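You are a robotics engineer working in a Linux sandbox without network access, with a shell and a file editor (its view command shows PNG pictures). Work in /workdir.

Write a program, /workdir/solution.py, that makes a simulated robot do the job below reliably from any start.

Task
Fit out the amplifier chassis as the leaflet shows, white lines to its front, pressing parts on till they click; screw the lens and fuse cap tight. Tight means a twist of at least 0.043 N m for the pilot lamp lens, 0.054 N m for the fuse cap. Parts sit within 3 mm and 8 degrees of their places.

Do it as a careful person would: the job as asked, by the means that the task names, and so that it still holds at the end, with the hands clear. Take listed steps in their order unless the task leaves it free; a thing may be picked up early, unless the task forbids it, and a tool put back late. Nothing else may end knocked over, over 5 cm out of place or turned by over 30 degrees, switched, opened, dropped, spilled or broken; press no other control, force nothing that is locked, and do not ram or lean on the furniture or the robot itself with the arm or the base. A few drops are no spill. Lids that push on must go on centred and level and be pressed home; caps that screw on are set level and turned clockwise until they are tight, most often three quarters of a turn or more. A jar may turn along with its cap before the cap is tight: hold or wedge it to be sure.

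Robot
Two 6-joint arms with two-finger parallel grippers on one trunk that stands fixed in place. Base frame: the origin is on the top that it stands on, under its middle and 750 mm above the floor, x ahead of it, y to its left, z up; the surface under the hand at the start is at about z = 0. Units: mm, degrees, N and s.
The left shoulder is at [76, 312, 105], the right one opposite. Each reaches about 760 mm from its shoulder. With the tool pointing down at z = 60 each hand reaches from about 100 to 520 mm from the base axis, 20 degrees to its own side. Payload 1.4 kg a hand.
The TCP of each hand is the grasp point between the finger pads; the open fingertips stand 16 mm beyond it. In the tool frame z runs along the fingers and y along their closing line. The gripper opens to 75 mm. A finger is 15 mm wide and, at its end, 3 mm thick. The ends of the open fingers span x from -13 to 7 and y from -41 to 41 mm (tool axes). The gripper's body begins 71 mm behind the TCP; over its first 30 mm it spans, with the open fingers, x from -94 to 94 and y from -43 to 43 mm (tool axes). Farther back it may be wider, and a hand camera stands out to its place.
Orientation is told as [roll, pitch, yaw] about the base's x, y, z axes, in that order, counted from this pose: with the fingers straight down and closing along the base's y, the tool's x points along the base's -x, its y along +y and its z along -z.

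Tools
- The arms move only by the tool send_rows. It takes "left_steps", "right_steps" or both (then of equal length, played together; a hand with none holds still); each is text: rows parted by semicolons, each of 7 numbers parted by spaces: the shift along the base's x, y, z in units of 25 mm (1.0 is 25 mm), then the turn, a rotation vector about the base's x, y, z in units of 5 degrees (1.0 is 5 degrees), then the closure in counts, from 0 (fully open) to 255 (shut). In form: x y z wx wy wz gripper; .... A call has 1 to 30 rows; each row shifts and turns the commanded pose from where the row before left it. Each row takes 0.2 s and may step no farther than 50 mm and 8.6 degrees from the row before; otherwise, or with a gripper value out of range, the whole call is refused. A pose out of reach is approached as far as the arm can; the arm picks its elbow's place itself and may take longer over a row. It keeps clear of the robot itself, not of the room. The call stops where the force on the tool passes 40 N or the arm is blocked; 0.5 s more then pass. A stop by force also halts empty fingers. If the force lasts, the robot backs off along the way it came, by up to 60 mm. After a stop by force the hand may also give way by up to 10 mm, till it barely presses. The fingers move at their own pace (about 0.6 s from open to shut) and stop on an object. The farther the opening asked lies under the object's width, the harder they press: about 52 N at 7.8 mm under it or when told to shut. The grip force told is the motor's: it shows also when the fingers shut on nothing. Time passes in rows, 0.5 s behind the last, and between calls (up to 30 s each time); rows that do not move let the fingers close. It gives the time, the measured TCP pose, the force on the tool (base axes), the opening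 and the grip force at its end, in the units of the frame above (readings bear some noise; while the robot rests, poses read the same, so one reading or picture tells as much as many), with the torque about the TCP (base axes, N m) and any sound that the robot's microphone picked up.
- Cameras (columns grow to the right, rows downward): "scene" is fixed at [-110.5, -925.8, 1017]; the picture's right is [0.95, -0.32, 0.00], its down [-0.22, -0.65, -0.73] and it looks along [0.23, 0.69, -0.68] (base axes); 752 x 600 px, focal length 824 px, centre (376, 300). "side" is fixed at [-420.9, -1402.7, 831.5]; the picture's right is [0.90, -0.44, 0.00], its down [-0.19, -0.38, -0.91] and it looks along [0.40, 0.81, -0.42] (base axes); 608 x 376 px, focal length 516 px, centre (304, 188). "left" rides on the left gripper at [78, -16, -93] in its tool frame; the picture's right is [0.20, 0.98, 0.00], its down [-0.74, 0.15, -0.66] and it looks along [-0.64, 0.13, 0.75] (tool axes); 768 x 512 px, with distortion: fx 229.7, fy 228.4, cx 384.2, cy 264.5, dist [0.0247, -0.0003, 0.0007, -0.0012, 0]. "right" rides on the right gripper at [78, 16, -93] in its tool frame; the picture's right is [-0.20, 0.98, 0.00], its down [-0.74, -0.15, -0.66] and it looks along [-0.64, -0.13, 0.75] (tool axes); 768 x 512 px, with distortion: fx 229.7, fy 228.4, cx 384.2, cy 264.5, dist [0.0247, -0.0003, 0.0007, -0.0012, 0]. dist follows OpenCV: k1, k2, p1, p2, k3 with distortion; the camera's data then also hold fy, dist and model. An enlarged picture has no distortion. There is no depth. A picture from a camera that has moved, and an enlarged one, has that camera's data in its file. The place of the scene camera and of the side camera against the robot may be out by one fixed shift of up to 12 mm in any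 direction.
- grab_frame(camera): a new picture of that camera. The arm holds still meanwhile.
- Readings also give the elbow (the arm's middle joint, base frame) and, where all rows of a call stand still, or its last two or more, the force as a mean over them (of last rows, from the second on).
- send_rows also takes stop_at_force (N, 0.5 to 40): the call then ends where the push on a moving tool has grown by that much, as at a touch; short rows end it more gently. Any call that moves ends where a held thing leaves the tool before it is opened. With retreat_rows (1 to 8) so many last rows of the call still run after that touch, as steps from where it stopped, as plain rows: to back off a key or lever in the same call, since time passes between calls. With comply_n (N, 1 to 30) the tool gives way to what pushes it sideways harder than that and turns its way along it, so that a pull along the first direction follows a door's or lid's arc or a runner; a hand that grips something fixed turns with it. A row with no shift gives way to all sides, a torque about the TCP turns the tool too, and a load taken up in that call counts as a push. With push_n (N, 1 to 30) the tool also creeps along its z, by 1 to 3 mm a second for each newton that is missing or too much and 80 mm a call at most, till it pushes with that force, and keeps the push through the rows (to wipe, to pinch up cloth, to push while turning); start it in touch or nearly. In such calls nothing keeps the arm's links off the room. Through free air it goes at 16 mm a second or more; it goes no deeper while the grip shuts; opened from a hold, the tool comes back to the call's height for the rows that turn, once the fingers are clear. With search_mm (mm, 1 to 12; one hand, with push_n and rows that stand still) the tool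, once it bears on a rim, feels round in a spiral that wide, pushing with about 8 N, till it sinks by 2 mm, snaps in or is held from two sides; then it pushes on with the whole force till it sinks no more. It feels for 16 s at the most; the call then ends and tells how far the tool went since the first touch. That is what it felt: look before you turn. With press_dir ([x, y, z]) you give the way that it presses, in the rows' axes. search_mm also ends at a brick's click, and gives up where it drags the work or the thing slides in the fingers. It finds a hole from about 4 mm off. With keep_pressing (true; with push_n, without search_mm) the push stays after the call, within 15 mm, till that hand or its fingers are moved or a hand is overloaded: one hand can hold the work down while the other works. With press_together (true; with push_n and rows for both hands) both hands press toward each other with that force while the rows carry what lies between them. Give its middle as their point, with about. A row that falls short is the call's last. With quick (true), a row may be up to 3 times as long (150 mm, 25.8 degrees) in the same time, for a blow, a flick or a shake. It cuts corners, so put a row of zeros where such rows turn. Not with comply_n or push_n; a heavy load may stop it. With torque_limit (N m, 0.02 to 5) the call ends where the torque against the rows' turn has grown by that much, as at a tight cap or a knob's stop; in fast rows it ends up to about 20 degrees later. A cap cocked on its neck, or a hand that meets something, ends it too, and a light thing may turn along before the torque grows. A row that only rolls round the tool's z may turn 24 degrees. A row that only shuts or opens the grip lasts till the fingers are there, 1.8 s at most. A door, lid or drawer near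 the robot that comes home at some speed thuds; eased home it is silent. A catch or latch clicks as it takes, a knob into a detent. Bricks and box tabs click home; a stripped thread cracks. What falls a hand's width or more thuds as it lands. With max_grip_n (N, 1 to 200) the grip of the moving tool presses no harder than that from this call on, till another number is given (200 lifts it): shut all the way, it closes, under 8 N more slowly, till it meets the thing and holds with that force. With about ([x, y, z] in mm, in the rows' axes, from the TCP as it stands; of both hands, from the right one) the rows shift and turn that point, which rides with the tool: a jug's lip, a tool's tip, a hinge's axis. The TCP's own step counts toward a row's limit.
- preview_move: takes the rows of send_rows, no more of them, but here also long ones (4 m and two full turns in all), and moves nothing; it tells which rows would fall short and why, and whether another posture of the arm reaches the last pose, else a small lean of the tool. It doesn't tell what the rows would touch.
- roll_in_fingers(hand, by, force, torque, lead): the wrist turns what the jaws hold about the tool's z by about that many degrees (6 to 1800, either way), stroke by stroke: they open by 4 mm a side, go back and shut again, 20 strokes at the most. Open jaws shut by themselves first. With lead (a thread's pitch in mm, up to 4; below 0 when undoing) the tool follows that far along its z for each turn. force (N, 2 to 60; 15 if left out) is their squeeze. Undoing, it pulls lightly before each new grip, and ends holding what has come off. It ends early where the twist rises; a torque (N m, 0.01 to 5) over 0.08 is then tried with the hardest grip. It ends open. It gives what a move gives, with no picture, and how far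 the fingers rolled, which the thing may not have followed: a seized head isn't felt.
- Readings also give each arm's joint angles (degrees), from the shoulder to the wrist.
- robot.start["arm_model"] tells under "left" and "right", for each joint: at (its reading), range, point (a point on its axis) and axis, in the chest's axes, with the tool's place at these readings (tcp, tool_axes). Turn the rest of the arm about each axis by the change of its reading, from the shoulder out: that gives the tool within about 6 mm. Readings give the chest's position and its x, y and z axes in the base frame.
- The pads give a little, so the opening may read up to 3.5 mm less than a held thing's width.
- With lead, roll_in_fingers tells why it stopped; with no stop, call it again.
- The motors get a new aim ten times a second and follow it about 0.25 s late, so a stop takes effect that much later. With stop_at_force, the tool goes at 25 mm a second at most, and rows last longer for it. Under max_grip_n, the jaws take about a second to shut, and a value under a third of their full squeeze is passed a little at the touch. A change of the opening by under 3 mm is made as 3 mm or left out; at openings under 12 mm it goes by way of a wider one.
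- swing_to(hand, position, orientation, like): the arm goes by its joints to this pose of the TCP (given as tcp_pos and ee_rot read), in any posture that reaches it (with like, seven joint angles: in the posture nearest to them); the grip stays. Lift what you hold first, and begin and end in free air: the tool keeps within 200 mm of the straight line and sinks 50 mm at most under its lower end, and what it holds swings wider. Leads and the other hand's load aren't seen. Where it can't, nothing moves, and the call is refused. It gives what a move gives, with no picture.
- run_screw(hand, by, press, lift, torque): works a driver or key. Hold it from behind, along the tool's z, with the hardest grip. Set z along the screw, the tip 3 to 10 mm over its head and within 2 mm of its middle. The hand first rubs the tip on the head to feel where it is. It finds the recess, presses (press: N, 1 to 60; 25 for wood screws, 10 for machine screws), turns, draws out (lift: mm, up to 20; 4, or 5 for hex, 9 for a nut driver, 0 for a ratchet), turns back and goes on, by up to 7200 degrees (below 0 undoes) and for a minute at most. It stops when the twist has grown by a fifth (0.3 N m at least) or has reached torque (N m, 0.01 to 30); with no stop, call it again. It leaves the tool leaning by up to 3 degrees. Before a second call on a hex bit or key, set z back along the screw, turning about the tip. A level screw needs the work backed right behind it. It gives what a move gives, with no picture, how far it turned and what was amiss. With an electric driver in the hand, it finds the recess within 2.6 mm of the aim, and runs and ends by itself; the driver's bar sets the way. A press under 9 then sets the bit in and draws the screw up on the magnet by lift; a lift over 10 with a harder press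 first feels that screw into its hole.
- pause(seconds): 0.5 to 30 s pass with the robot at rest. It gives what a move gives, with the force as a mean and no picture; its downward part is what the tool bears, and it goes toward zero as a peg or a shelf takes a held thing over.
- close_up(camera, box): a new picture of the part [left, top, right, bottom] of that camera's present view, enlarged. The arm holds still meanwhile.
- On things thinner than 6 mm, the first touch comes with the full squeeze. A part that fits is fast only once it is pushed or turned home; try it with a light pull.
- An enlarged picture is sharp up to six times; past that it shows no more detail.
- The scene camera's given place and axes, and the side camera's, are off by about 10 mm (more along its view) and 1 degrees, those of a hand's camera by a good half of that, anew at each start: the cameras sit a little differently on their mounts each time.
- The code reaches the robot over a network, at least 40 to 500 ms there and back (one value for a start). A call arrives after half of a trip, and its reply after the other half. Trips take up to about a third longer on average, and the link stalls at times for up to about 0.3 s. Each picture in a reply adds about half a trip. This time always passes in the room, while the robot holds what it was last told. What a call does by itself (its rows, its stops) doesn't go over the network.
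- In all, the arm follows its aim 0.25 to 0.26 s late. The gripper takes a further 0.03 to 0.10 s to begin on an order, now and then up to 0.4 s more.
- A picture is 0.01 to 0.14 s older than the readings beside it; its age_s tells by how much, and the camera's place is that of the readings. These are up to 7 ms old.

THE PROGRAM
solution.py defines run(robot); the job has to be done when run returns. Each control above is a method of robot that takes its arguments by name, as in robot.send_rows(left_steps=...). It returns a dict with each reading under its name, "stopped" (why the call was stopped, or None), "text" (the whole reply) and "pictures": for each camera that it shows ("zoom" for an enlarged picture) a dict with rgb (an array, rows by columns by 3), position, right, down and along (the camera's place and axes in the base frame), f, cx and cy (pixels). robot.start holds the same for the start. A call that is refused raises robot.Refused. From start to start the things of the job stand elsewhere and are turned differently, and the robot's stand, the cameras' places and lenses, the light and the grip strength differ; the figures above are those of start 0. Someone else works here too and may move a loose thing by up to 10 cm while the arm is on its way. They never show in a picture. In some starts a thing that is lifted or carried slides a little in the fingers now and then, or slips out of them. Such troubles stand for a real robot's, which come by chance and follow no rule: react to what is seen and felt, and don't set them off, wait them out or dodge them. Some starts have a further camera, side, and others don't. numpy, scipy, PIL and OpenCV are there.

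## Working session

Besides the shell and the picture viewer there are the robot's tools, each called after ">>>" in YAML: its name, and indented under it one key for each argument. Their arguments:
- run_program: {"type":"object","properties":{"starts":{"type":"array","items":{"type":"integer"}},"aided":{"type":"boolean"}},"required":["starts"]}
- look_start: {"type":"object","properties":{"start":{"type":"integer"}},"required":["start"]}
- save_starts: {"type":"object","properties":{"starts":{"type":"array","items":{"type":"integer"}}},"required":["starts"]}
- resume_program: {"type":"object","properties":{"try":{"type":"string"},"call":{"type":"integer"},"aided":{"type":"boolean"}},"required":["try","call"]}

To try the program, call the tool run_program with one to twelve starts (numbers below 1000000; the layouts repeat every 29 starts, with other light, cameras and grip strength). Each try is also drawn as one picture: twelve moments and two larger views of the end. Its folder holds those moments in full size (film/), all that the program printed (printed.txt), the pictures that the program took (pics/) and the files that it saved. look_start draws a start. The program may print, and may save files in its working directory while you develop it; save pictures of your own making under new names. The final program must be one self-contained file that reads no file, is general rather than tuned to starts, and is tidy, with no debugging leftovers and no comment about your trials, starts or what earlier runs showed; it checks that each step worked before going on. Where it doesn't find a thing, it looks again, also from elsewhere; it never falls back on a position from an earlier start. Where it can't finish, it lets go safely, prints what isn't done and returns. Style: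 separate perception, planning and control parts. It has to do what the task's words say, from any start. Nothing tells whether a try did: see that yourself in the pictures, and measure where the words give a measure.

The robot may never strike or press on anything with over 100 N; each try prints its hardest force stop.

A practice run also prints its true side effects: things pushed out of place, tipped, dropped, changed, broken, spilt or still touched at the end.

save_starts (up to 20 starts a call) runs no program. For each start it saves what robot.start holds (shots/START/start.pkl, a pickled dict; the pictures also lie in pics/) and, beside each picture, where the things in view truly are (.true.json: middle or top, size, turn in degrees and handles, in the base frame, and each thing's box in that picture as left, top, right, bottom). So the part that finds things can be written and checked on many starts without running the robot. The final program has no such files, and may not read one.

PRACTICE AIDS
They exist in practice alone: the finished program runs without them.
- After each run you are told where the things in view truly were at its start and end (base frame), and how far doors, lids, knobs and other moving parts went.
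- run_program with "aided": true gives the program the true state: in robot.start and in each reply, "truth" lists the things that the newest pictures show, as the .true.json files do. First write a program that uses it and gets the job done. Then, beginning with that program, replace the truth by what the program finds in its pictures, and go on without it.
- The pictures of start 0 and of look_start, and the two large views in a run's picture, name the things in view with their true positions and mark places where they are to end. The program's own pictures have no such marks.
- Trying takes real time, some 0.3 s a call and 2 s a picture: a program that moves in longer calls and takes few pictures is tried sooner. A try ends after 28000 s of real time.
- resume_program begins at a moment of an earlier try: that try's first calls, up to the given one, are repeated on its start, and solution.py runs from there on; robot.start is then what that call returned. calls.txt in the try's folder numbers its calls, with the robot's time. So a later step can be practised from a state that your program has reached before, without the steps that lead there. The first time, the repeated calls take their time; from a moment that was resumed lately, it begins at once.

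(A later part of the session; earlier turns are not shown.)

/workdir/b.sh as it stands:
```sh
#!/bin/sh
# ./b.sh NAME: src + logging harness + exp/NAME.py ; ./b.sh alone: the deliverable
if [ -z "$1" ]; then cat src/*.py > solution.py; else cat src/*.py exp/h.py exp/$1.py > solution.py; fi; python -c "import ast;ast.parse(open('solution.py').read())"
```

```bash
cd /workdir; echo "SUBSETS=None" > exp/x3.py; ./b.sh x3; cp -r src bak/src_5; free -m | head -2
```

```text
               total        used        free      shared  buff/cache   available
Mem:            3984         338        3502          13         363        3646
```

>>> run_program:
  starts: [147,148,149,152,153,155,156,157,159,163,164,165]
  aided: true

```text
start 147: the program ran to its end; ended at 1127 s after 539 calls; force stops 0; side effects: none; picture: runs/027_start147/film.png
truly, at the start (base frame, mm): mains fuse middle [217.0, 347.0, 25.0], turned -90.0 degrees; power tube middle [331.0, 467.0, 51.0], turned -65.0 degrees; power tube middle [296.0, 342.0, 49.0], turned 168.0 degrees; rectifier tube middle [228.0, 401.0, 24.0], turned -39.0 degrees; filter capacitor middle [331.0, 409.0, 46.0], turned -110.0 degrees; preamp tube middle [229.0, 548.0, 19.0], turned -21.0 degrees; preamp tube middle [271.0, 538.0, 19.0], turned -115.0 degrees; preamp tube middle [208.0, 496.0, 19.0], turned 61.0 degrees; tube shield middle [339.0, -235.0, 41.0], turned -90.0 degrees; tube shield middle [231.0, -280.0, 21.0], turned -165.0 degrees; tube shield middle [206.0, -186.0, 21.0], turned 169.0 degrees; fuse cap middle [193.0, -134.0, 22.0], turned -48.0 degrees; pilot lamp lens middle [339.0, -184.0, 17.0], turned -90.0 degrees; amplifier knob middle [276.0, -147.0, 18.0],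 turned -70.0 degrees; amplifier knob middle [257.0, -197.0, 18.0], turned -62.0 degrees; amplifier knob middle [276.0, -243.0, 18.0], turned -80.0 degrees
truly, at the end (base frame, mm): mains fuse middle [217.0, 347.0, 25.0], turned -90.0 degrees; power tube middle [310.0, 240.0, 99.0], turned -91.0 degrees; power tube middle [310.0, 178.0, 99.0], turned -89.0 degrees; rectifier tube middle [310.0, 116.0, 104.0], turned -89.0 degrees; filter capacitor middle [254.0, 96.0, 95.0], turned -90.0 degrees; preamp tube middle [256.0, 161.0, 88.0], turned -27.0 degrees; preamp tube middle [256.0, 213.0, 88.0], turned -135.0 degrees; preamp tube middle [256.0, 265.0, 88.0], turned -70.0 degrees; tube shield middle [256.0, 265.0, 91.0], turned -119.0 degrees; tube shield middle [256.0, 213.0, 91.0], turned -165.0 degrees; tube shield middle [256.0, 161.0, 91.0], turned 149.0 degrees; fuse cap middle [193.0, -134.0, 22.0], turned -48.0 degrees; pilot lamp lens middle [339.0, -184.0, 17.0], turned -90.0 degrees; amplifier knob middle [257.0, -197.0, 18.0], turned -62.0 degrees; amplifier knob middle [276.0, -243.0, 18.0], turned -80.0 degrees; amplifier knob middle [291.0, -308.0, 18.0], turned 38.0 degrees
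fuse: no way is found to take a fuse
fuse: no way is found to take a fuse
fuse: no way is found to take a fuse
fuse: no way is found to take a fuse
fuse: no way is found to take a fuse
fuse: no way is found to take a fuse
fuse: no way is found to take a fuse
fuse: no way is found to take a fuse
fuse: no way is found to take a fuse
fuse: no way is found to take a fuse
fuse: no way is found to take a fuse
fuse: no way is found to take a fuse
fuse: no way is found to take a fuse
fuse: no way is found to take a fuse
fuse: no way is found to take a fuse
fuse: no way is found to take a fuse
fuse: no way is found to take a fuse
fuse: no way is found to take a fuse
fuse: no way is found to take a fuse
fuse: no way is found to take a fuse
fuse: no way is found to take a fuse
fuse: no way is found to take a fuse
fuse: no way is found to take a fuse
fuse: no way is found to take a fuse
Stopped: the fuse could not be fitted.
LEFT ['fuse holder', 'pilot lamp', 'fuse holder', 'shaft 1', 'shaft 2', 'shaft 3', 'shaft 4', 'shaft 5'] cpu 283 mem 312 real 2338

start 148: the program ran to its end; ended at 1159 s after 704 calls; force stops 0; side effects: none; picture: runs/027_start148/film.png
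truly, at the start (base frame, mm): mains fuse middle [216.0, 446.0, 25.0], turned -93.0 degrees; power tube middle [388.0, 678.0, 16.0], turned 38.0 degrees; power tube middle [331.0, 451.0, 51.0], turned -120.0 degrees; rectifier tube middle [211.0, 551.0, 25.0], turned 125.0 degrees; filter capacitor middle [220.0, 614.0, 25.0], turned 141.0 degrees; preamp tube middle [282.0, 601.0, 19.0], turned -131.0 degrees; preamp tube middle [299.0, 645.0, 19.0], turned 168.0 degrees; preamp tube middle [225.0, 496.0, 19.0], turned 86.0 degrees; tube shield middle [219.0, -156.0, 21.0], turned -75.0 degrees; tube shield middle [339.0, -187.0, 41.0], turned -90.0 degrees; tube shield middle [351.0, -260.0, 21.0], turned -169.0 degrees; fuse cap middle [184.0, -27.0, 22.0], turned 23.0 degrees; pilot lamp lens middle [321.0, -41.0, 17.0], turned 91.0 degrees; amplifier knob middle [282.0, -73.0, 18.0], turned 143.0 degrees; amplifier knob middle [231.0, -88.0, 18.0], turned 48.0 degrees; amplifier knob middle [276.0, -143.0, 18.0], turned -80.0 degrees
truly, at the end (base frame, mm): mains fuse middle [218.0, 448.0, 25.0], turned -93.0 degrees; power tube middle [310.0, 278.0, 99.0], turned -90.0 degrees; power tube middle [310.0, 340.0, 99.0], turned -89.0 degrees; rectifier tube middle [310.0, 216.0, 104.0], turned -91.0 degrees; filter capacitor middle [254.0, 196.0, 95.0], turned -89.0 degrees; preamp tube middle [256.0, 313.0, 88.0], turned -34.0 degrees; preamp tube middle [256.0, 261.0, 88.0], turned -100.0 degrees; preamp tube middle [256.0, 365.0, 88.0], turned -34.0 degrees; tube shield middle [256.0, 261.0, 91.0], turned -58.0 degrees; tube shield middle [256.0, 365.0, 91.0], turned -33.0 degrees; tube shield middle [256.0, 313.0, 91.0], turned -76.0 degrees; fuse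 cap middle [184.0, -27.0, 22.0], turned 22.0 degrees; pilot lamp lens middle [321.0, -41.0, 17.0], turned 91.0 degrees; amplifier knob middle [282.0, -73.0, 18.0], turned 143.0 degrees; amplifier knob middle [231.0, -88.0, 18.0], turned 47.0 degrees; amplifier knob middle [276.0, -143.0, 18.0], turned -80.0 degrees
shield: the fingers met something on their way to the shield
shield: the fingers met something on their way to the shield
shield: the fingers met something on their way to the shield
shield: the fingers met something on their way to the shield
fuse: no way is found to take a fuse
fuse: no way is found to take a fuse
fuse: no way is found to take a fuse
fuse: no way is found to take a fuse
fuse: no way is found to take a fuse
fuse: no way is found to take a fuse
fuse: no way is found to take a fuse
fuse: no way is found to take a fuse
fuse: no way is found to take a fuse
fuse: no way is found to take a fuse
fuse: no way is found to take a fuse
fuse: no way is found to take a fuse
fuse: no way is found to take a fuse
fuse: no way is found to take a fuse
fuse: no way is found to take a fuse
fuse: no way is found to take a fuse
fuse: no way is found to take a fuse
fuse: no way is found to take a fuse
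fuse: no way is found to take a fuse
fuse: no way is found to take a fuse
fuse: no way is found to take a fuse
fuse: no way is found to take a fuse
fuse: no way is found to take a fuse
fuse: no way is found to take a fuse
Stopped: the fuse could not be fitted.
LEFT ['fuse holder', 'pilot lamp', 'fuse holder', 'shaft 1', 'shaft 2', 'shaft 3', 'shaft 4', 'shaft 5'] cpu 229 mem 311 real 2628

start 149: the program ran to its end; ended at 1062 s after 644 calls; force stops 1, the hardest at 41 N; side effects: none; picture: runs/027_start149/film.png
truly, at the start (base frame, mm): mains fuse middle [217.0, 447.0, 25.0], turned -90.0 degrees; power tube middle [276.0, 634.0, 24.0], turned 122.0 degrees; power tube middle [331.0, 451.0, 51.0], turned -120.0 degrees; rectifier tube middle [210.0, 726.0, 16.0], turned -83.0 degrees; filter capacitor middle [331.0, 509.0, 46.0], turned -110.0 degrees; preamp tube middle [230.0, 588.0, 19.0], turned -89.0 degrees; preamp tube middle [209.0, 539.0, 19.0], turned 18.0 degrees; preamp tube middle [333.0, 679.0, 10.0], turned 114.0 degrees; tube shield middle [339.0, -135.0, 41.0], turned -90.0 degrees; tube shield middle [305.0, -186.0, 21.0], turned 151.0 degrees; tube shield middle [215.0, -110.0, 21.0], turned -35.0 degrees; fuse cap middle [348.0, -235.0, 22.0], turned 16.0 degrees; pilot lamp lens middle [312.0, -29.0, 17.0], turned -22.0 degrees; amplifier knob middle [231.0, -42.0, 18.0], turned 150.0 degrees; amplifier knob middle [276.0, -95.0, 18.0], turned -125.0 degrees; amplifier knob middle [276.0, -143.0, 18.0], turned -80.0 degrees
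truly, at the end (base frame, mm): mains fuse middle [217.0, 447.0, 25.0], turned -90.0 degrees; power tube middle [310.0, 278.0, 99.0], turned -90.0 degrees; power tube middle [310.0, 340.0, 99.0], turned -89.0 degrees; rectifier tube middle [310.0, 216.0, 104.0], turned -90.0 degrees; filter capacitor middle [254.0, 196.0, 95.0], turned -86.0 degrees; preamp tube middle [256.0, 261.0, 88.0], turned -41.0 degrees; tube shield middle [256.0, 365.0, 91.0], turned -15.0 degrees; tube shield middle [256.0, 313.0, 91.0], turned -60.0 degrees; tube shield middle [256.0, 261.0, 91.0], turned -75.0 degrees; fuse cap middle [348.0, -235.0, 22.0], turned 16.0 degrees; pilot lamp lens middle [312.0, -29.0, 17.0], turned -22.0 degrees; amplifier knob middle [231.0, -42.0, 18.0], turned 150.0 degrees; amplifier knob middle [276.0, -95.0, 18.0], turned -125.0 degrees; amplifier knob middle [276.0, -143.0, 18.0], turned -80.0 degrees; amplifier knob middle [239.0, -201.0, 18.0], turned 78.0 degrees; amplifier knob middle [158.0, -159.0, 18.0], turned -27.0 degrees
fuse: no way is found to take a fuse
fuse: no way is found to take a fuse
fuse: no way is found to take a fuse
fuse: no way is found to take a fuse
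fuse: no way is found to take a fuse
fuse: no way is found to take a fuse
fuse: no way is found to take a fuse
fuse: no way is found to take a fuse
fuse: no way is found to take a fuse
fuse: no way is found to take a fuse
fuse: no way is found to take a fuse
fuse: no way is found to take a fuse
fuse: no way is found to take a fuse
fuse: no way is found to take a fuse
fuse: no way is found to take a fuse
fuse: no way is found to take a fuse
fuse: no way is found to take a fuse
fuse: no way is found to take a fuse
fuse: no way is found to take a fuse
fuse: no way is found to take a fuse
fuse: no way is found to take a fuse
fuse: no way is found to take a fuse
fuse: no way is found to take a fuse
fuse: no way is found to take a fuse
Stopped: the fuse could not be fitted.
LEFT ['fuse holder', 'pilot lamp', 'fuse holder', 'shaft 1', 'shaft 2', 'shaft 3', 'shaft 4', 'shaft 5'] cpu 212 mem 321 real 2522

start 152: the program ran to its end; ended at 1310 s after 741 calls; force stops 0; side effects: none; picture: runs/027_start152/film.png
truly, at the start (base frame, mm): mains fuse middle [217.0, 297.0, 25.0], turned -90.0 degrees; power tube middle [191.0, 394.0, 24.0], turned 96.0 degrees; power tube middle [331.0, 301.0, 51.0], turned -120.0 degrees; rectifier tube middle [331.0, 475.0, 56.0], turned -75.0 degrees; filter capacitor middle [246.0, 488.0, 25.0], turned -36.0 degrees; preamp tube middle [208.0, 423.0, 19.0], turned -90.0 degrees; preamp tube middle [212.0, 334.0, 19.0], turned -145.0 degrees; preamp tube middle [270.0, 302.0, 42.0], turned -90.0 degrees; tube shield middle [339.0, -285.0, 41.0], turned -90.0 degrees; tube shield middle [339.0, -337.0, 41.0], turned -90.0 degrees; tube shield middle [207.0, -296.0, 21.0], turned 17.0 degrees; fuse cap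 middle [169.0, -242.0, 22.0], turned 139.0 degrees; pilot lamp lens middle [339.0, -234.0, 17.0], turned -90.0 degrees; amplifier knob middle [244.0, -197.0, 18.0], turned 147.0 degrees; amplifier knob middle [318.0, -196.0, 18.0], turned 171.0 degrees; amplifier knob middle [276.0, -293.0, 18.0], turned -80.0 degrees
truly, at the end (base frame, mm): mains fuse middle [217.0, 297.0, 25.0], turned -90.0 degrees; power tube middle [310.0, 128.0, 99.0], turned -89.0 degrees; power tube middle [310.0, 190.0, 99.0], turned -93.0 degrees; rectifier tube middle [310.0, 66.0, 104.0], turned -92.0 degrees; filter capacitor middle [254.0, 46.0, 95.0], turned -91.0 degrees; preamp tube middle [256.0, 163.0, 88.0], turned 174.0 degrees; preamp tube middle [256.0, 111.0, 88.0], turned -139.0 degrees; preamp tube middle [256.0, 215.0, 88.0], turned -45.0 degrees; tube shield middle [256.0, 215.0, 91.0], turned -76.0 degrees; tube shield middle [256.0, 163.0, 91.0], turned 119.0 degrees; tube shield middle [256.0, 111.0, 91.0], turned 151.0 degrees; fuse cap middle [169.0, -242.0, 22.0], turned 139.0 degrees; pilot lamp lens middle [339.0, -234.0, 17.0], turned -90.0 degrees; amplifier knob middle [244.0, -197.0, 18.0], turned 147.0 degrees; amplifier knob middle [318.0, -196.0, 18.0], turned 171.0 degrees; amplifier knob middle [276.0, -293.0, 18.0], turned -80.0 degrees
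capacitor: the capacitor's white line is not to be seen
capacitor: the capacitor's white line is not to be seen
capacitor: the capacitor has left the fingers
capacitor: the capacitor has slid in the fingers
capacitor: the capacitor's white line is not to be seen
fuse: no way is found to take a fuse
fuse: no way is found to take a fuse
fuse: no way is found to take a fuse
fuse: no way is found to take a fuse
fuse: no way is found to take a fuse
fuse: no way is found to take a fuse
fuse: no way is found to take a fuse
fuse: no way is found to take a fuse
fuse: no way is found to take a fuse
fuse: no way is found to take a fuse
fuse: no way is found to take a fuse
fuse: no way is found to take a fuse
fuse: no way is found to take a fuse
fuse: no way is found to take a fuse
fuse: no way is found to take a fuse
fuse: no way is found to take a fuse
fuse: no way is found to take a fuse
fuse: no way is found to take a fuse
fuse: no way is found to take a fuse
fuse: no way is found to take a fuse
fuse: no way is found to take a fuse
fuse: no way is found to take a fuse
fuse: no way is found to take a fuse
fuse: no way is found to take a fuse
Stopped: the fuse could not be fitted.
LEFT ['fuse holder', 'pilot lamp', 'fuse holder', 'shaft 1', 'shaft 2', 'shaft 3', 'shaft 4', 'shaft 5'] cpu 286 mem 326 real 2884

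start 153: the program ran to its end; ended at 1288 s after 633 calls; force stops 0; side effects: none; picture: runs/027_start153/film.png
truly, at the start (base frame, mm): mains fuse middle [217.0, 347.0, 25.0], turned -90.0 degrees; power tube middle [250.0, 491.0, 24.0], turned 72.0 degrees; power tube middle [331.0, 351.0, 51.0], turned -120.0 degrees; rectifier tube middle [329.0, 615.0, 16.0], turned 114.0 degrees; filter capacitor middle [331.0, 409.0, 46.0], turned -110.0 degrees; preamp tube middle [254.0, 533.0, 19.0], turned -63.0 degrees; preamp tube middle [201.0, 435.0, 19.0], turned -175.0 degrees; preamp tube middle [231.0, 401.0, 19.0], turned 156.0 degrees; tube shield middle [228.0, -277.0, 21.0], turned 66.0 degrees; tube shield middle [339.0, -287.0, 41.0], turned -90.0 degrees; tube shield middle [339.0, -339.0, 41.0], turned -90.0 degrees; fuse cap middle [208.0, -206.0, 22.0], turned 67.0 degrees; pilot lamp lens middle [227.0, -126.0, 17.0], turned -121.0 degrees; amplifier knob middle [334.0, -212.0, 18.0], turned -93.0 degrees; amplifier knob middle [272.0, -176.0, 18.0], turned -146.0 degrees; amplifier knob middle [298.0, -258.0, 18.0], turned -37.0 degrees
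truly, at the end (base frame, mm): mains fuse middle [148.0, -131.0, 25.0], turned -135.0 degrees; power tube middle [310.0, 178.0, 99.0], turned -89.0 degrees; power tube middle [310.0, 240.0, 99.0], turned -91.0 degrees; rectifier tube middle [310.0, 116.0, 104.0], turned -92.0 degrees; filter capacitor middle [254.0, 96.0, 95.0], turned -89.0 degrees; preamp tube middle [256.0, 213.0, 88.0], turned -109.0 degrees; preamp tube middle [256.0, 265.0, 88.0], turned -107.0 degrees; preamp tube middle [256.0, 161.0, 88.0], turned 171.0 degrees; tube shield middle [256.0, 161.0, 91.0], turned 120.0 degrees; tube shield middle [256.0, 265.0, 91.0], turned -73.0 degrees; tube shield middle [256.0, 213.0, 91.0], turned -90.0 degrees; fuse cap middle [208.0, -206.0, 22.0], turned 67.0 degrees; pilot lamp lens middle [227.0, -126.0, 17.0], turned -121.0 degrees; amplifier knob middle [334.0, -212.0, 18.0], turned -93.0 degrees; amplifier knob middle [272.0, -176.0, 18.0], turned -146.0 degrees; amplifier knob middle [298.0, -258.0, 18.0], turned -38.0 degrees
fuse: the fuse does not go onto the fuse holder
fuse: no way is found to take a fuse
fuse: no way is found to take a fuse
fuse: no way is found to take a fuse
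fuse: no way is found to take a fuse
fuse: no way is found to take a fuse
fuse: no way is found to take a fuse
fuse: no way is found to take a fuse
fuse: no way is found to take a fuse
fuse: no way is found to take a fuse
fuse: no way is found to take a fuse
fuse: no way is found to take a fuse
fuse: no way is found to take a fuse
fuse: no way is found to take a fuse
fuse: no way is found to take a fuse
fuse: no way is found to take a fuse
fuse: no way is found to take a fuse
fuse: no way is found to take a fuse
fuse: no way is found to take a fuse
fuse: no way is found to take a fuse
fuse: no way is found to take a fuse
fuse: no way is found to take a fuse
fuse: no way is found to take a fuse
Stopped: the fuse could not be fitted.
LEFT ['fuse holder', 'pilot lamp', 'fuse holder', 'shaft 1', 'shaft 2', 'shaft 3', 'shaft 4', 'shaft 5'] cpu 253 mem 310 real 2846

start 155: the program ran to its end; ended at 1397 s after 687 calls; force stops 0; side effects: none; picture: runs/027_start155/film.png
truly, at the start (base frame, mm): mains fuse middle [217.0, 347.0, 25.0], turned -90.0 degrees; power tube middle [284.0, 613.0, 16.0], turned -121.0 degrees; power tube middle [380.0, 480.0, 16.0], turned 13.0 degrees; rectifier tube middle [202.0, 455.0, 24.0], turned 63.0 degrees; filter capacitor middle [229.0, 399.0, 25.0], turned -32.0 degrees; preamp tube middle [287.0, 507.0, 19.0], turned 178.0 degrees; preamp tube middle [236.0, 512.0, 19.0], turned -70.0 degrees; preamp tube middle [270.0, 352.0, 42.0], turned -90.0 degrees; tube shield middle [232.0, -259.0, 21.0], turned -171.0 degrees; tube shield middle [339.0, -287.0, 41.0], turned -90.0 degrees; tube shield middle [339.0, -339.0, 41.0], turned -90.0 degrees; fuse cap middle [135.0, -11.0, 22.0], turned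 -58.0 degrees; pilot lamp lens middle [339.0, -184.0, 17.0], turned -90.0 degrees; amplifier knob middle [307.0, -139.0, 18.0], turned 155.0 degrees; amplifier knob middle [275.0, -219.0, 18.0], turned 175.0 degrees; amplifier knob middle [320.0, -241.0, 18.0], turned 159.0 degrees
truly, at the end (base frame, mm): mains fuse middle [217.0, 347.0, 25.0], turned -90.0 degrees; power tube middle [310.0, 178.0, 99.0], turned -90.0 degrees; power tube middle [310.0, 240.0, 99.0], turned -91.0 degrees; rectifier tube middle [310.0, 116.0, 104.0], turned -89.0 degrees; filter capacitor middle [254.0, 96.0, 95.0], turned -89.0 degrees; preamp tube middle [256.0, 213.0, 88.0], turned 160.0 degrees; preamp tube middle [256.0, 161.0, 88.0], turned 109.0 degrees; preamp tube middle [256.0, 265.0, 88.0], turned -45.0 degrees; tube shield middle [256.0, 161.0, 91.0], turned 150.0 degrees; tube shield middle [256.0, 265.0, 91.0], turned -119.0 degrees; tube shield middle [256.0, 213.0, 91.0], turned -9.0 degrees; fuse cap middle [135.0, -11.0, 22.0], turned -58.0 degrees; pilot lamp lens middle [339.0, -184.0, 17.0], turned -90.0 degrees; amplifier knob middle [307.0, -139.0, 18.0], turned 155.0 degrees; amplifier knob middle [275.0, -219.0, 18.0], turned 175.0 degrees; amplifier knob middle [320.0, -241.0, 18.0], turned 159.0 degrees
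fuse: no way is found to take a fuse
fuse: no way is found to take a fuse
fuse: no way is found to take a fuse
fuse: no way is found to take a fuse
fuse: no way is found to take a fuse
fuse: no way is found to take a fuse
fuse: no way is found to take a fuse
fuse: no way is found to take a fuse
fuse: no way is found to take a fuse
fuse: no way is found to take a fuse
fuse: no way is found to take a fuse
fuse: no way is found to take a fuse
fuse: no way is found to take a fuse
fuse: no way is found to take a fuse
fuse: no way is found to take a fuse
fuse: no way is found to take a fuse
fuse: no way is found to take a fuse
fuse: no way is found to take a fuse
fuse: no way is found to take a fuse
fuse: no way is found to take a fuse
fuse: no way is found to take a fuse
fuse: no way is found to take a fuse
fuse: no way is found to take a fuse
fuse: no way is found to take a fuse
Stopped: the fuse could not be fitted.
LEFT ['fuse holder', 'pilot lamp', 'fuse holder', 'shaft 1', 'shaft 2', 'shaft 3', 'shaft 4', 'shaft 5'] cpu 225 mem 326 real 2993

start 156: the program ran to its end; ended at 1148 s after 617 calls; force stops 1, the hardest at 41 N; side effects: none; picture: runs/027_start156/film.png
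truly, at the start (base frame, mm): mains fuse middle [217.0, 397.0, 25.0], turned -90.0 degrees; power tube middle [331.0, 517.0, 51.0], turned -65.0 degrees; power tube middle [331.0, 401.0, 51.0], turned -120.0 degrees; rectifier tube middle [281.0, 585.0, 25.0], turned 175.0 degrees; filter capacitor middle [331.0, 459.0, 46.0], turned -110.0 degrees; preamp tube middle [233.0, 521.0, 19.0], turned 164.0 degrees; preamp tube middle [231.0, 577.0, 19.0], turned 152.0 degrees; preamp tube middle [210.0, 431.0, 19.0], turned -73.0 degrees; tube shield middle [339.0, -185.0, 41.0], turned -90.0 degrees; tube shield middle [339.0, -237.0, 41.0], turned -90.0 degrees; tube shield middle [182.0, -311.0, 22.0], turned -3.0 degrees; fuse cap middle [217.0, -87.0, 22.0], turned -90.0 degrees; pilot lamp lens middle [329.0, -79.0, 17.0], turned -112.0 degrees; amplifier knob middle [276.0, -97.0, 18.0], turned -70.0 degrees; amplifier knob middle [225.0, -149.0, 18.0], turned 92.0 degrees; amplifier knob middle [276.0, -193.0, 18.0], turned -80.0 degrees
truly, at the end (base frame, mm): mains fuse middle [217.0, 397.0, 25.0], turned -90.0 degrees; power tube middle [310.0, 228.0, 99.0], turned -91.0 degrees; power tube middle [310.0, 290.0, 99.0], turned -90.0 degrees; rectifier tube middle [310.0, 166.0, 104.0], turned -90.0 degrees; filter capacitor middle [254.0, 146.0, 95.0], turned -89.0 degrees; preamp tube middle [256.0, 211.0, 88.0], turned -163.0 degrees; tube shield middle [256.0, 315.0, 91.0], turned 31.0 degrees; tube shield middle [256.0, 263.0, 91.0], turned -17.0 degrees; tube shield middle [256.0, 211.0, 91.0], turned -128.0 degrees; amplifier knob middle [276.0, -97.0, 18.0], turned -70.0 degrees; amplifier knob middle [276.0, -193.0, 18.0], turned -80.0 degrees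; amplifier knob middle [236.0, -280.0, 18.0], turned 92.0 degrees; letter middle [268.0, -416.0, 2.0], turned -171.0 degrees; letter middle [269.0, -417.0, 1.0], turned -173.0 degrees; amplifier kit board middle [242.0, 150.0, 12.0], turned -90.0 degrees; label printer print key middle [463.0, 545.0, 87.0], slid to -0.0 (shut 0.0, open 3.0)
truly, parts that move: label printer print key slides from 0 (shut) to 3 (open) mm: -0 at the start, -0 to -0 on the way, -0 at the end
preamp tube: the preamp tube has slid in the fingers
preamp tube: the preamp tube has slid in the fingers
preamp tube: the preamp tube has slid in the fingers
preamp tube: no place is found for the preamp tube
fuse: no way is found to take a fuse
fuse: no way is found to take a fuse
fuse: no way is found to take a fuse
fuse: no way is found to take a fuse
fuse: no way is found to take a fuse
fuse: no way is found to take a fuse
fuse: no way is found to take a fuse
fuse: no way is found to take a fuse
fuse: no way is found to take a fuse
fuse: no way is found to take a fuse
fuse: no way is found to take a fuse
fuse: no way is found to take a fuse
fuse: no way is found to take a fuse
fuse: no way is found to take a fuse
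fuse: no way is found to take a fuse
fuse: no way is found to take a fuse
fuse: no way is found to take a fuse
fuse: no way is found to take a fuse
fuse: no way is found to take a fuse
fuse: no way is found to take a fuse
fuse: no way is found to take a fuse
fuse: no way is found to take a fuse
fuse: no way is found to take a fuse
fuse: no way is found to take a fuse
Stopped: the fuse could not be fitted.
LEFT ['fuse holder', 'pilot lamp', 'fuse holder', 'shaft 1', 'shaft 2', 'shaft 3', 'shaft 4', 'shaft 5'] cpu 314 mem 326 real 2683

start 157: the program ran to its end; ended at 1051 s after 619 calls; force stops 0; side effects: none; picture: runs/027_start157/film.png
truly, at the start (base frame, mm): mains fuse middle [217.0, 447.0, 25.0], turned -90.0 degrees; power tube middle [331.0, 567.0, 51.0], turned -65.0 degrees; power tube middle [331.0, 451.0, 51.0], turned -120.0 degrees; rectifier tube middle [331.0, 625.0, 56.0], turned -75.0 degrees; filter capacitor middle [331.0, 509.0, 46.0], turned -110.0 degrees; preamp tube middle [226.0, 545.0, 19.0], turned -34.0 degrees; preamp tube middle [238.0, 499.0, 19.0], turned -171.0 degrees; preamp tube middle [223.0, 642.0, 19.0], turned -95.0 degrees; tube shield middle [339.0, -135.0, 41.0], turned -90.0 degrees; tube shield middle [339.0, -187.0, 41.0], turned -90.0 degrees; tube shield middle [219.0, -268.0, 20.0], turned -8.0 degrees; fuse cap middle [210.0, -222.0, 22.0], turned 25.0 degrees; pilot lamp lens middle [339.0, -84.0, 17.0], turned -90.0 degrees; amplifier knob middle [292.0, -33.0, 18.0], turned 35.0 degrees; amplifier knob middle [239.0, -101.0, 18.0], turned -29.0 degrees; amplifier knob middle [276.0, -143.0, 18.0], turned -80.0 degrees
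truly, at the end (base frame, mm): mains fuse middle [200.0, 40.0, 75.0], turned 105.0 degrees; power tube middle [310.0, 278.0, 99.0], turned -91.0 degrees; power tube middle [310.0, 340.0, 99.0], turned -90.0 degrees; rectifier tube middle [310.0, 216.0, 104.0], turned -90.0 degrees; filter capacitor middle [254.0, 196.0, 95.0], turned -91.0 degrees; preamp tube middle [256.0, 261.0, 88.0], turned 165.0 degrees; tube shield middle [256.0, 365.0, 91.0], turned -16.0 degrees; tube shield middle [256.0, 313.0, 91.0], turned 46.0 degrees; tube shield middle [256.0, 261.0, 91.0], turned 169.0 degrees; fuse cap middle [210.0, -222.0, 22.0], turned 25.0 degrees; pilot lamp lens middle [339.0, -84.0, 17.0], turned -90.0 degrees; amplifier knob middle [292.0, -33.0, 18.0], turned 35.0 degrees; amplifier knob middle [239.0, -101.0, 18.0], turned -29.0 degrees; amplifier knob middle [276.0, -143.0, 18.0], turned -80.0 degrees; amplifier knob middle [232.0, -152.0, 18.0], turned -149.0 degrees; amplifier knob middle [272.0, -249.0, 18.0], turned 41.0 degrees
capacitor: the capacitor's white line is not to be seen
fuse: no way is found to take a fuse
fuse: no way is found to take a fuse
fuse: no way is found to take a fuse
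fuse: no way is found to take a fuse
fuse: no way is found to take a fuse
fuse: no way is found to take a fuse
fuse: no way is found to take a fuse
fuse: no way is found to take a fuse
fuse: no way is found to take a fuse
fuse: no way is found to take a fuse
fuse: no way is found to take a fuse
fuse: no way is found to take a fuse
fuse: no way is found to take a fuse
fuse: no way is found to take a fuse
fuse: no way is found to take a fuse
fuse: no way is found to take a fuse
fuse: no way is found to take a fuse
fuse: no way is found to take a fuse
fuse: no way is found to take a fuse
fuse: no way is found to take a fuse
fuse: no way is found to take a fuse
fuse: no way is found to take a fuse
fuse: no way is found to take a fuse
Stopped: the fuse could not be fitted.
LEFT ['fuse holder', 'pilot lamp', 'fuse holder', 'shaft 1', 'shaft 2', 'shaft 3', 'shaft 4', 'shaft 5'] cpu 257 mem 325 real 2463

start 159: the program ran to its end; ended at 1365 s after 818 calls; force stops 3, the hardest at 45 N; side effects: adder was pushed out of place; letter tray was pushed out of place; adder cord was pushed out of place; picture: runs/027_start159/film.png
truly, at the start (base frame, mm): mains fuse middle [217.0, 397.0, 25.0], turned -90.0 degrees; power tube middle [331.0, 517.0, 51.0], turned -65.0 degrees; power tube middle [331.0, 401.0, 51.0], turned -120.0 degrees; rectifier tube middle [331.0, 575.0, 56.0], turned -75.0 degrees; filter capacitor middle [258.0, 555.0, 27.0], turned 36.0 degrees; preamp tube middle [209.0, 557.0, 19.0], turned -41.0 degrees; preamp tube middle [236.0, 425.0, 19.0], turned -162.0 degrees; preamp tube middle [201.0, 470.0, 19.0], turned -179.0 degrees; tube shield middle [339.0, -185.0, 41.0], turned -90.0 degrees; tube shield middle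 [232.0, -276.0, 21.0], turned -116.0 degrees; tube shield middle [181.0, -174.0, 21.0], turned -112.0 degrees; fuse cap middle [143.0, 17.0, 22.0], turned 122.0 degrees; pilot lamp lens middle [339.0, -134.0, 17.0], turned -90.0 degrees; amplifier knob middle [295.0, -91.0, 18.0], turned 128.0 degrees; amplifier knob middle [276.0, -145.0, 18.0], turned -125.0 degrees; amplifier knob middle [276.0, -193.0, 18.0], turned -80.0 degrees
truly, at the end (base frame, mm): mains fuse middle [216.0, 397.0, 25.0], turned -90.0 degrees; power tube middle [309.0, 228.0, 99.0], turned -89.0 degrees; power tube middle [309.0, 290.0, 99.0], turned -90.0 degrees; rectifier tube middle [309.0, 166.0, 104.0], turned -92.0 degrees; filter capacitor middle [253.0, 147.0, 95.0], turned -91.0 degrees; preamp tube middle [255.0, 211.0, 88.0], turned -146.0 degrees; preamp tube middle [255.0, 263.0, 88.0], turned 148.0 degrees; tube shield middle [255.0, 315.0, 91.0], turned 147.0 degrees; tube shield middle [255.0, 263.0, 91.0], turned -62.0 degrees; tube shield middle [255.0, 211.0, 91.0], turned -90.0 degrees; fuse cap middle [142.0, 17.0, 22.0], turned 122.0 degrees; amplifier knob middle [294.0, -91.0, 18.0], turned 128.0 degrees; amplifier knob middle [275.0, -145.0, 18.0], turned -125.0 degrees; amplifier knob middle [275.0, -193.0, 18.0], turned -80.0 degrees; amplifier knob middle [232.0, -183.0, 18.0], turned 13.0 degrees; amplifier knob middle [182.0, -234.0, 18.0], turned 127.0 degrees
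preamp tube: the preamp tube has slid in the fingers
shield: the fingers met something on their way to the shield
shield: the fingers met something on their way to the shield
shield: the fingers met something on their way to the shield
shield: the right arm is held up
shield: the fingers met something on their way to the shield
shield: the fingers met something on their way to the shield
shield: the right arm is held up
shield: the fingers met something on their way to the shield
fuse: no way is found to take a fuse
fuse: no way is found to take a fuse
fuse: no way is found to take a fuse
fuse: no way is found to take a fuse
fuse: no way is found to take a fuse
fuse: no way is found to take a fuse
fuse: no way is found to take a fuse
fuse: no way is found to take a fuse
fuse: no way is found to take a fuse
fuse: no way is found to take a fuse
fuse: no way is found to take a fuse
fuse: no way is found to take a fuse
fuse: no way is found to take a fuse
fuse: no way is found to take a fuse
fuse: no way is found to take a fuse
fuse: no way is found to take a fuse
fuse: no way is found to take a fuse
fuse: no way is found to take a fuse
fuse: no way is found to take a fuse
fuse: no way is found to take a fuse
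fuse: no way is found to take a fuse
fuse: no way is found to take a fuse
fuse: no way is found to take a fuse
fuse: no way is found to take a fuse
Stopped: the fuse could not be fitted.
LEFT ['fuse holder', 'pilot lamp', 'fuse holder', 'shaft 1', 'shaft 2', 'shaft 3', 'shaft 4', 'shaft 5'] cpu 287 mem 322 real 3497

start 163: the program ran to its end; ended at 1039 s after 542 calls; force stops 0; side effects: none; picture: runs/027_start163/film.png
truly, at the start (base frame, mm): mains fuse middle [217.0, 397.0, 25.0], turned -90.0 degrees; power tube middle [331.0, 517.0, 51.0], turned -65.0 degrees; power tube middle [254.0, 574.0, 25.0], turned 3.0 degrees; rectifier tube middle [331.0, 575.0, 56.0], turned -75.0 degrees; filter capacitor middle [331.0, 459.0, 46.0], turned -110.0 degrees; preamp tube middle [207.0, 435.0, 19.0], turned -42.0 degrees; preamp tube middle [220.0, 516.0, 19.0], turned 17.0 degrees; preamp tube middle [309.0, 397.0, 37.0], turned 137.0 degrees; tube shield middle [339.0, -185.0, 41.0], turned -90.0 degrees; tube shield middle [339.0, -237.0, 41.0], turned -90.0 degrees; tube shield middle [366.0, -307.0, 18.0], turned 111.0 degrees; fuse cap middle [188.0, -131.0, 22.0], turned -105.0 degrees; pilot lamp lens middle [263.0, -88.0, 17.0], turned -40.0 degrees; amplifier knob middle [323.0, -88.0, 18.0], turned -13.0 degrees; amplifier knob middle [228.0, -155.0, 18.0], turned -13.0 degrees; amplifier knob middle [223.0, -229.0, 18.0], turned -94.0 degrees
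truly, at the end (base frame, mm): mains fuse middle [217.0, 397.0, 25.0], turned -90.0 degrees; power tube middle [310.0, 290.0, 99.0], turned -90.0 degrees; power tube middle [310.0, 228.0, 99.0], turned -91.0 degrees; rectifier tube middle [310.0, 166.0, 104.0], turned -90.0 degrees; filter capacitor middle [254.0, 146.0, 95.0], turned -88.0 degrees; preamp tube middle [256.0, 211.0, 88.0], turned 121.0 degrees; preamp tube middle [256.0, 263.0, 88.0], turned -113.0 degrees; tube shield middle [256.0, 315.0, 91.0], turned -25.0 degrees; tube shield middle [256.0, 263.0, 91.0], turned -45.0 degrees; tube shield middle [256.0, 211.0, 91.0], turned 103.0 degrees; fuse cap middle [188.0, -131.0, 22.0], turned -105.0 degrees; pilot lamp lens middle [263.0, -88.0, 17.0], turned -40.0 degrees; amplifier knob middle [323.0, -88.0, 18.0], turned -13.0 degrees; amplifier knob middle [228.0, -155.0, 18.0], turned -13.0 degrees; amplifier knob middle [223.0, -229.0, 18.0], turned -94.0 degrees; amplifier knob middle [271.0, -182.0, 18.0], turned -65.0 degrees
fuse: no way is found to take a fuse
fuse: no way is found to take a fuse
fuse: no way is found to take a fuse
fuse: no way is found to take a fuse
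fuse: no way is found to take a fuse
fuse: no way is found to take a fuse
fuse: no way is found to take a fuse
fuse: no way is found to take a fuse
fuse: no way is found to take a fuse
fuse: no way is found to take a fuse
fuse: no way is found to take a fuse
fuse: no way is found to take a fuse
fuse: no way is found to take a fuse
fuse: no way is found to take a fuse
fuse: no way is found to take a fuse
fuse: no way is found to take a fuse
fuse: no way is found to take a fuse
fuse: no way is found to take a fuse
fuse: no way is found to take a fuse
fuse: no way is found to take a fuse
fuse: no way is found to take a fuse
fuse: no way is found to take a fuse
fuse: no way is found to take a fuse
Stopped: the fuse could not be fitted.
LEFT ['fuse holder', 'pilot lamp', 'fuse holder', 'shaft 1', 'shaft 2', 'shaft 3', 'shaft 4', 'shaft 5'] cpu 240 mem 312 real 2393

start 164: the program ran to its end; ended at 1881 s after 1015 calls; force stops 1, the hardest at 40 N; side effects: none; picture: runs/027_start164/film.png
truly, at the start (base frame, mm): power tube middle [209.0, 491.0, 25.0], turned -27.0 degrees; power tube middle [331.0, 451.0, 51.0], turned -120.0 degrees; rectifier tube middle [204.0, 586.0, 25.0], turned -71.0 degrees; filter capacitor middle [323.0, 706.0, 16.0], turned 90.0 degrees; preamp tube middle [260.0, 584.0, 19.0], turned 87.0 degrees; preamp tube middle [293.0, 614.0, 19.0], turned -157.0 degrees; preamp tube middle [270.0, 452.0, 42.0], turned -90.0 degrees; tube shield middle [339.0, -135.0, 41.0], turned -90.0 degrees; tube shield middle [226.0, -199.0, 21.0], turned -33.0 degrees; tube shield middle [325.0, -276.0, 12.0], turned 90.0 degrees; fuse cap middle [147.0, 81.0, 22.0], turned -71.0 degrees; pilot lamp lens middle [328.0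, -72.0, 17.0], turned 171.0 degrees; amplifier knob middle [276.0, -47.0, 18.0], turned -70.0 degrees; amplifier knob middle [266.0, -114.0, 18.0], turned -35.0 degrees; amplifier knob middle [220.0, -127.0, 18.0], turned -22.0 degrees; amplifier knob middle [289.0, -189.0, 18.0], turned 110.0 degrees
truly, at the end (base frame, mm): power tube middle [310.0, 278.0, 99.0], turned -90.0 degrees; power tube middle [310.0, 340.0, 99.0], turned -89.0 degrees; rectifier tube middle [310.0, 216.0, 104.0], turned -92.0 degrees; filter capacitor middle [254.0, 196.0, 95.0], turned -86.0 degrees; preamp tube middle [256.0, 261.0, 88.0], turned 123.0 degrees; preamp tube middle [256.0, 313.0, 88.0], turned -56.0 degrees; tube shield middle [256.0, 365.0, 91.0], turned 132.0 degrees; tube shield middle [256.0, 313.0, 91.0], turned -32.0 degrees; tube shield middle [256.0, 261.0, 91.0], turned 62.0 degrees; fuse cap middle [200.0, 40.0, 83.0], turned 24.0 degrees; pilot lamp lens middle [200.0, 105.0, 67.0], turned -110.0 degrees; amplifier knob middle [200.0, 365.0, 71.0], turned -87.0 degrees; amplifier knob middle [200.0, 317.0, 71.0], turned -91.0 degrees; amplifier knob middle [200.0, 269.0, 71.0], turned -84.0 degrees; amplifier knob middle [200.0, 221.0, 71.0], turned -89.0 degrees; amplifier knob middle [200.0, 173.0, 71.0], turned -88.0 degrees
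shield: the shield has left the fingers
LEFT [] cpu 150 mem 325 real 4539

start 165: the program ran to its end; ended at 1027 s after 583 calls; force stops 1, the hardest at 41 N; side effects: none; picture: runs/027_start165/film.png
truly, at the start (base frame, mm): mains fuse middle [217.0, 447.0, 25.0], turned -90.0 degrees; power tube middle [397.0, 682.0, 16.0], turned 0.0 degrees; power tube middle [331.0, 451.0, 51.0], turned -120.0 degrees; rectifier tube middle [204.0, 489.0, 25.0], turned 46.0 degrees; filter capacitor middle [331.0, 509.0, 46.0], turned -110.0 degrees; preamp tube middle [275.0, 636.0, 19.0], turned 84.0 degrees; preamp tube middle [270.0, 502.0, 42.0], turned -90.0 degrees; preamp tube middle [236.0, 587.0, 19.0], turned -44.0 degrees; tube shield middle [339.0, -135.0, 41.0], turned -90.0 degrees; tube shield middle [222.0, -215.0, 21.0], turned 52.0 degrees; tube shield middle [173.0, -250.0, 21.0], turned 70.0 degrees; fuse cap middle [213.0, -62.0, 22.0], turned -93.0 degrees; pilot lamp lens middle [309.0, -61.0, 17.0], turned 46.0 degrees; amplifier knob middle [230.0, -107.0, 18.0], turned 78.0 degrees; amplifier knob middle [267.0, -27.0, 18.0], turned 10.0 degrees; amplifier knob middle [330.0, -195.0, 18.0], turned 115.0 degrees
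truly, at the end (base frame, mm): mains fuse middle [217.0, 447.0, 25.0], turned -90.0 degrees; power tube middle [310.0, 278.0, 99.0], turned -90.0 degrees; power tube middle [310.0, 340.0, 99.0], turned -90.0 degrees; rectifier tube middle [310.0, 216.0, 104.0], turned -89.0 degrees; filter capacitor middle [254.0, 196.0, 95.0], turned -87.0 degrees; preamp tube middle [256.0, 261.0, 88.0], turned -124.0 degrees; preamp tube middle [256.0, 365.0, 88.0], turned -36.0 degrees; preamp tube middle [256.0, 313.0, 88.0], turned -76.0 degrees; tube shield middle [256.0, 365.0, 91.0], turned -42.0 degrees; tube shield middle [256.0, 261.0, 91.0], turned 122.0 degrees; tube shield middle [256.0, 313.0, 91.0], turned -167.0 degrees; fuse cap middle [213.0, -62.0, 22.0], turned -93.0 degrees; pilot lamp lens middle [309.0, -61.0, 17.0], turned 46.0 degrees; amplifier knob middle [230.0, -107.0, 18.0], turned 78.0 degrees; amplifier knob middle [267.0, -27.0, 18.0], turned 10.0 degrees; amplifier knob middle [330.0, -195.0, 18.0], turned 115.0 degrees
fuse: no way is found to take a fuse
fuse: no way is found to take a fuse
fuse: no way is found to take a fuse
fuse: no way is found to take a fuse
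fuse: no way is found to take a fuse
fuse: no way is found to take a fuse
fuse: no way is found to take a fuse
fuse: no way is found to take a fuse
fuse: no way is found to take a fuse
fuse: no way is found to take a fuse
fuse: no way is found to take a fuse
fuse: no way is found to take a fuse
fuse: no way is found to take a fuse
fuse: no way is found to take a fuse
fuse: no way is found to take a fuse
fuse: no way is found to take a fuse
fuse: no way is found to take a fuse
fuse: no way is found to take a fuse
fuse: no way is found to take a fuse
fuse: no way is found to take a fuse
fuse: no way is found to take a fuse
fuse: no way is found to take a fuse
fuse: no way is found to take a fuse
fuse: no way is found to take a fuse
Stopped: the fuse could not be fitted.
LEFT ['fuse holder', 'pilot lamp', 'fuse holder', 'shaft 1', 'shaft 2', 'shaft 3', 'shaft 4', 'shaft 5'] cpu 199 mem 309 real 2153
```

```bash
cd /workdir; for s in 147 148 149 152 153 155 156 157 159 163 164 165; do echo "== $s"; grep -i "SURVEY\|  fuse \[\|searched\|SEARCH" runs/027_start$s/log.txt | cut -c1-210 | head -14; done
```

```text
== 147
  43    74 SURVEY left [0.1 0.1 1.1 2. 1.3 -2.3] missing {'fuse': 1} cpu 26 mem 312 real 186
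  79   138 SURVEY right [-0.2 0.7 0. -1.6 -2. -0.4] missing {'fuse': 1} cpu 38 mem 312 real 297
  79   138  SEARCH fuse [-42.4 247.4 21. ]
  82   140  searched True ['fuse [ 32.4 279.7 12.4] t90.0']
== 148
  44    66 SURVEY left [-0. 0.4 0.1 0.1 -0.3 -6.6] missing {'fuse': 1} cpu 27 mem 311 real 183
  80   104 SURVEY right [0.1 0.5 0.3 3.1 1.2 -0.4] missing {'fuse': 1} cpu 39 mem 311 real 268
  80   104  SEARCH fuse [-42.4 247.4 21. ]
  83   106  searched True ['fuse [ 32.2 275.6 12.2] t90.0']
== 149
  43    63 SURVEY left [-0.2 -0.1 0.8 -0.5 -1. -1.7] missing {'fuse': 1} cpu 25 mem 321 real 157
  79   102 SURVEY right [0.2 -0.2 0.2 -0.5 1.6 2.7] missing {'fuse': 1} cpu 39 mem 321 real 259
  79   102  SEARCH fuse [-42.4 247.4 21. ]
  82   105  searched True ['fuse [ 32.9 292.2 12.1] t90.0']
== 152
  43    66 SURVEY left [0.1 -0.1 0.7 -2.2 1.4 2. ] missing {} cpu 26 mem 326 real 184
  43    66      fuse [-40. 247.6 8. ] t73.5 | err [ 2.3 0.6 -17. ] t0 sc11
  79   113 SURVEY right [0. 1.1 0.3 -1.6 -0.4 3. ] missing {} cpu 39 mem 326 real 278
 280   426  SEARCH capacitor [-4.7 431.6 66.3]
 286   432  searched True ['capacitor [123.7 493.8 16.4] t88.5 l34? | err [ 1. -0.2 0.4] t90']
== 153
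  44    77 SURVEY left [-0.2 -0. 0.8 -2.6 -1.5 -2. ] missing {} cpu 26 mem 310 real 181
  44    77      fuse [-42. 246.8 24.8] t0.0 | err [ 0.3 -0.2 -0.2] t0 sc17
  80   139 SURVEY right [0.1 -0.2 0.6 2.3 0.7 -0.3] missing {} cpu 39 mem 310 real 288
== 155
  43    79 SURVEY left [-0.2 0.1 0.3 0.8 -0.7 1.6] missing {'fuse': 1} cpu 25 mem 326 real 184
  79   144 SURVEY right [-0. 0. 0.4 -1.2 -1. 2.5] missing {'fuse': 1} cpu 37 mem 326 real 298
  79   144  SEARCH fuse [-42.4 247.4 21. ]
  82   146  searched True ['fuse [ 32.8 331.1 11.9] t90.0']
== 156
  43    70 SURVEY left [-0.1 0.8 0.6 0.5 -0.5 -0.2] missing {'fuse': 1} cpu 26 mem 326 real 177
  79   125 SURVEY right [0.2 -0.1 -0.1 -2. 3.3 -1.2] missing {'fuse': 1} cpu 38 mem 326 real 278
  79   125  SEARCH fuse [-42.4 247.4 21. ]
  82   127  searched True ['fuse [ 32.6 272. 11.9] t90.0']
== 157
  43    63 SURVEY left [-0. 0.8 -0.7 0.4 -0.9 -0.3] missing {} cpu 24 mem 325 real 171
  43    63      fuse [-41.9 247. 24.8] t0.0 | err [ 0.4 0. -0.2] t0 sc21
  79   103 SURVEY right [-0.3 0.2 0.4 1.2 -3. -0.2] missing {} cpu 37 mem 325 real 266
 571   852  SEARCH fuse [-59. -160. 77.]
 574   854  searched True ['fuse [ 14.7 -203.7 12.3] t90.0']
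== 159
  43    68 SURVEY left [0.1 0.2 1.1 2.3 -0.6 2.4] missing {'fuse': 1} cpu 26 mem 322 real 178
  79   119 SURVEY right [0. 0.4 0.1 4.4 -0.6 0.9] missing {'fuse': 1} cpu 38 mem 322 real 276
  79   119  SEARCH fuse [-42.4 247.4 21. ]
  82   121  searched True ['fuse [ 32.3 285.5 12. ] t90.0']
 319   482  SEARCH preamp tube [-3. 165. 88.]
 322   485  searched True ['preamp tu [ -9.9 218.7 21.5] t90.0 | err [ 0.4 -0.3 2.5] t90']
== 163
  43    75 SURVEY left [-0. -0.3 0.3 -4. 0.9 -4.3] missing {} cpu 26 mem 312 real 186
  43    75      fuse [-41.9 247.1 24.6] t0.0 | err [ 0.4 0.1 -0.4] t0 sc17
  79   130 SURVEY right [0.1 -0.3 0.4 2.5 0.8 1.6] missing {} cpu 38 mem 312 real 286
 494   842  SEARCH fuse [-41.9 247.1 24.6]
 497   845  searched True ['fuse [-41.5 246.4 24.8] t180.0 | err [ 0.8 -0.6 -0.2] t0']
== 164
  43    72 SURVEY left [-0.2 0.4 0.5 -2.9 -1.7 -0.7] missing {} cpu 25 mem 325 real 172
  43    72      fuse [-41.9 247.1 24.9] t0.0 | err [ 0.4 0.1 -0.1] t0 sc20
  81   125 SURVEY right [0.1 0.7 0.6 -0.5 1.4 1.1] missing {} cpu 39 mem 325 real 277
 547   936  SEARCH shield [-50. -260.5 58.7]
 550   942  searched True ['shield [ -98.2 -202.3 22.5] t90.0 | err [ 0.1 -0.3 1.5] t90']
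 807  1502  SEARCH red knob [17.6 -247.6 19. ]
 812  1515  searched True ['red knob [ -72.8 -280.5 18.7] t0.0 l-68? | err [ 0.5 -0.5 0.7] t0 dl113']
== 165
  44    74 SURVEY left [0. -0.1 1. 1.7 0.5 3.1] missing {'fuse': 1} cpu 26 mem 309 real 191
  80   121 SURVEY right [0. 0.4 -0.1 -2.2 -0.1 1.2] missing {'fuse': 1} cpu 38 mem 309 real 283
  80   121  SEARCH fuse [-42.4 247.4 21. ]
  83   124  searched True ['fuse [ 32. 269. 12.4] t90.0']
```

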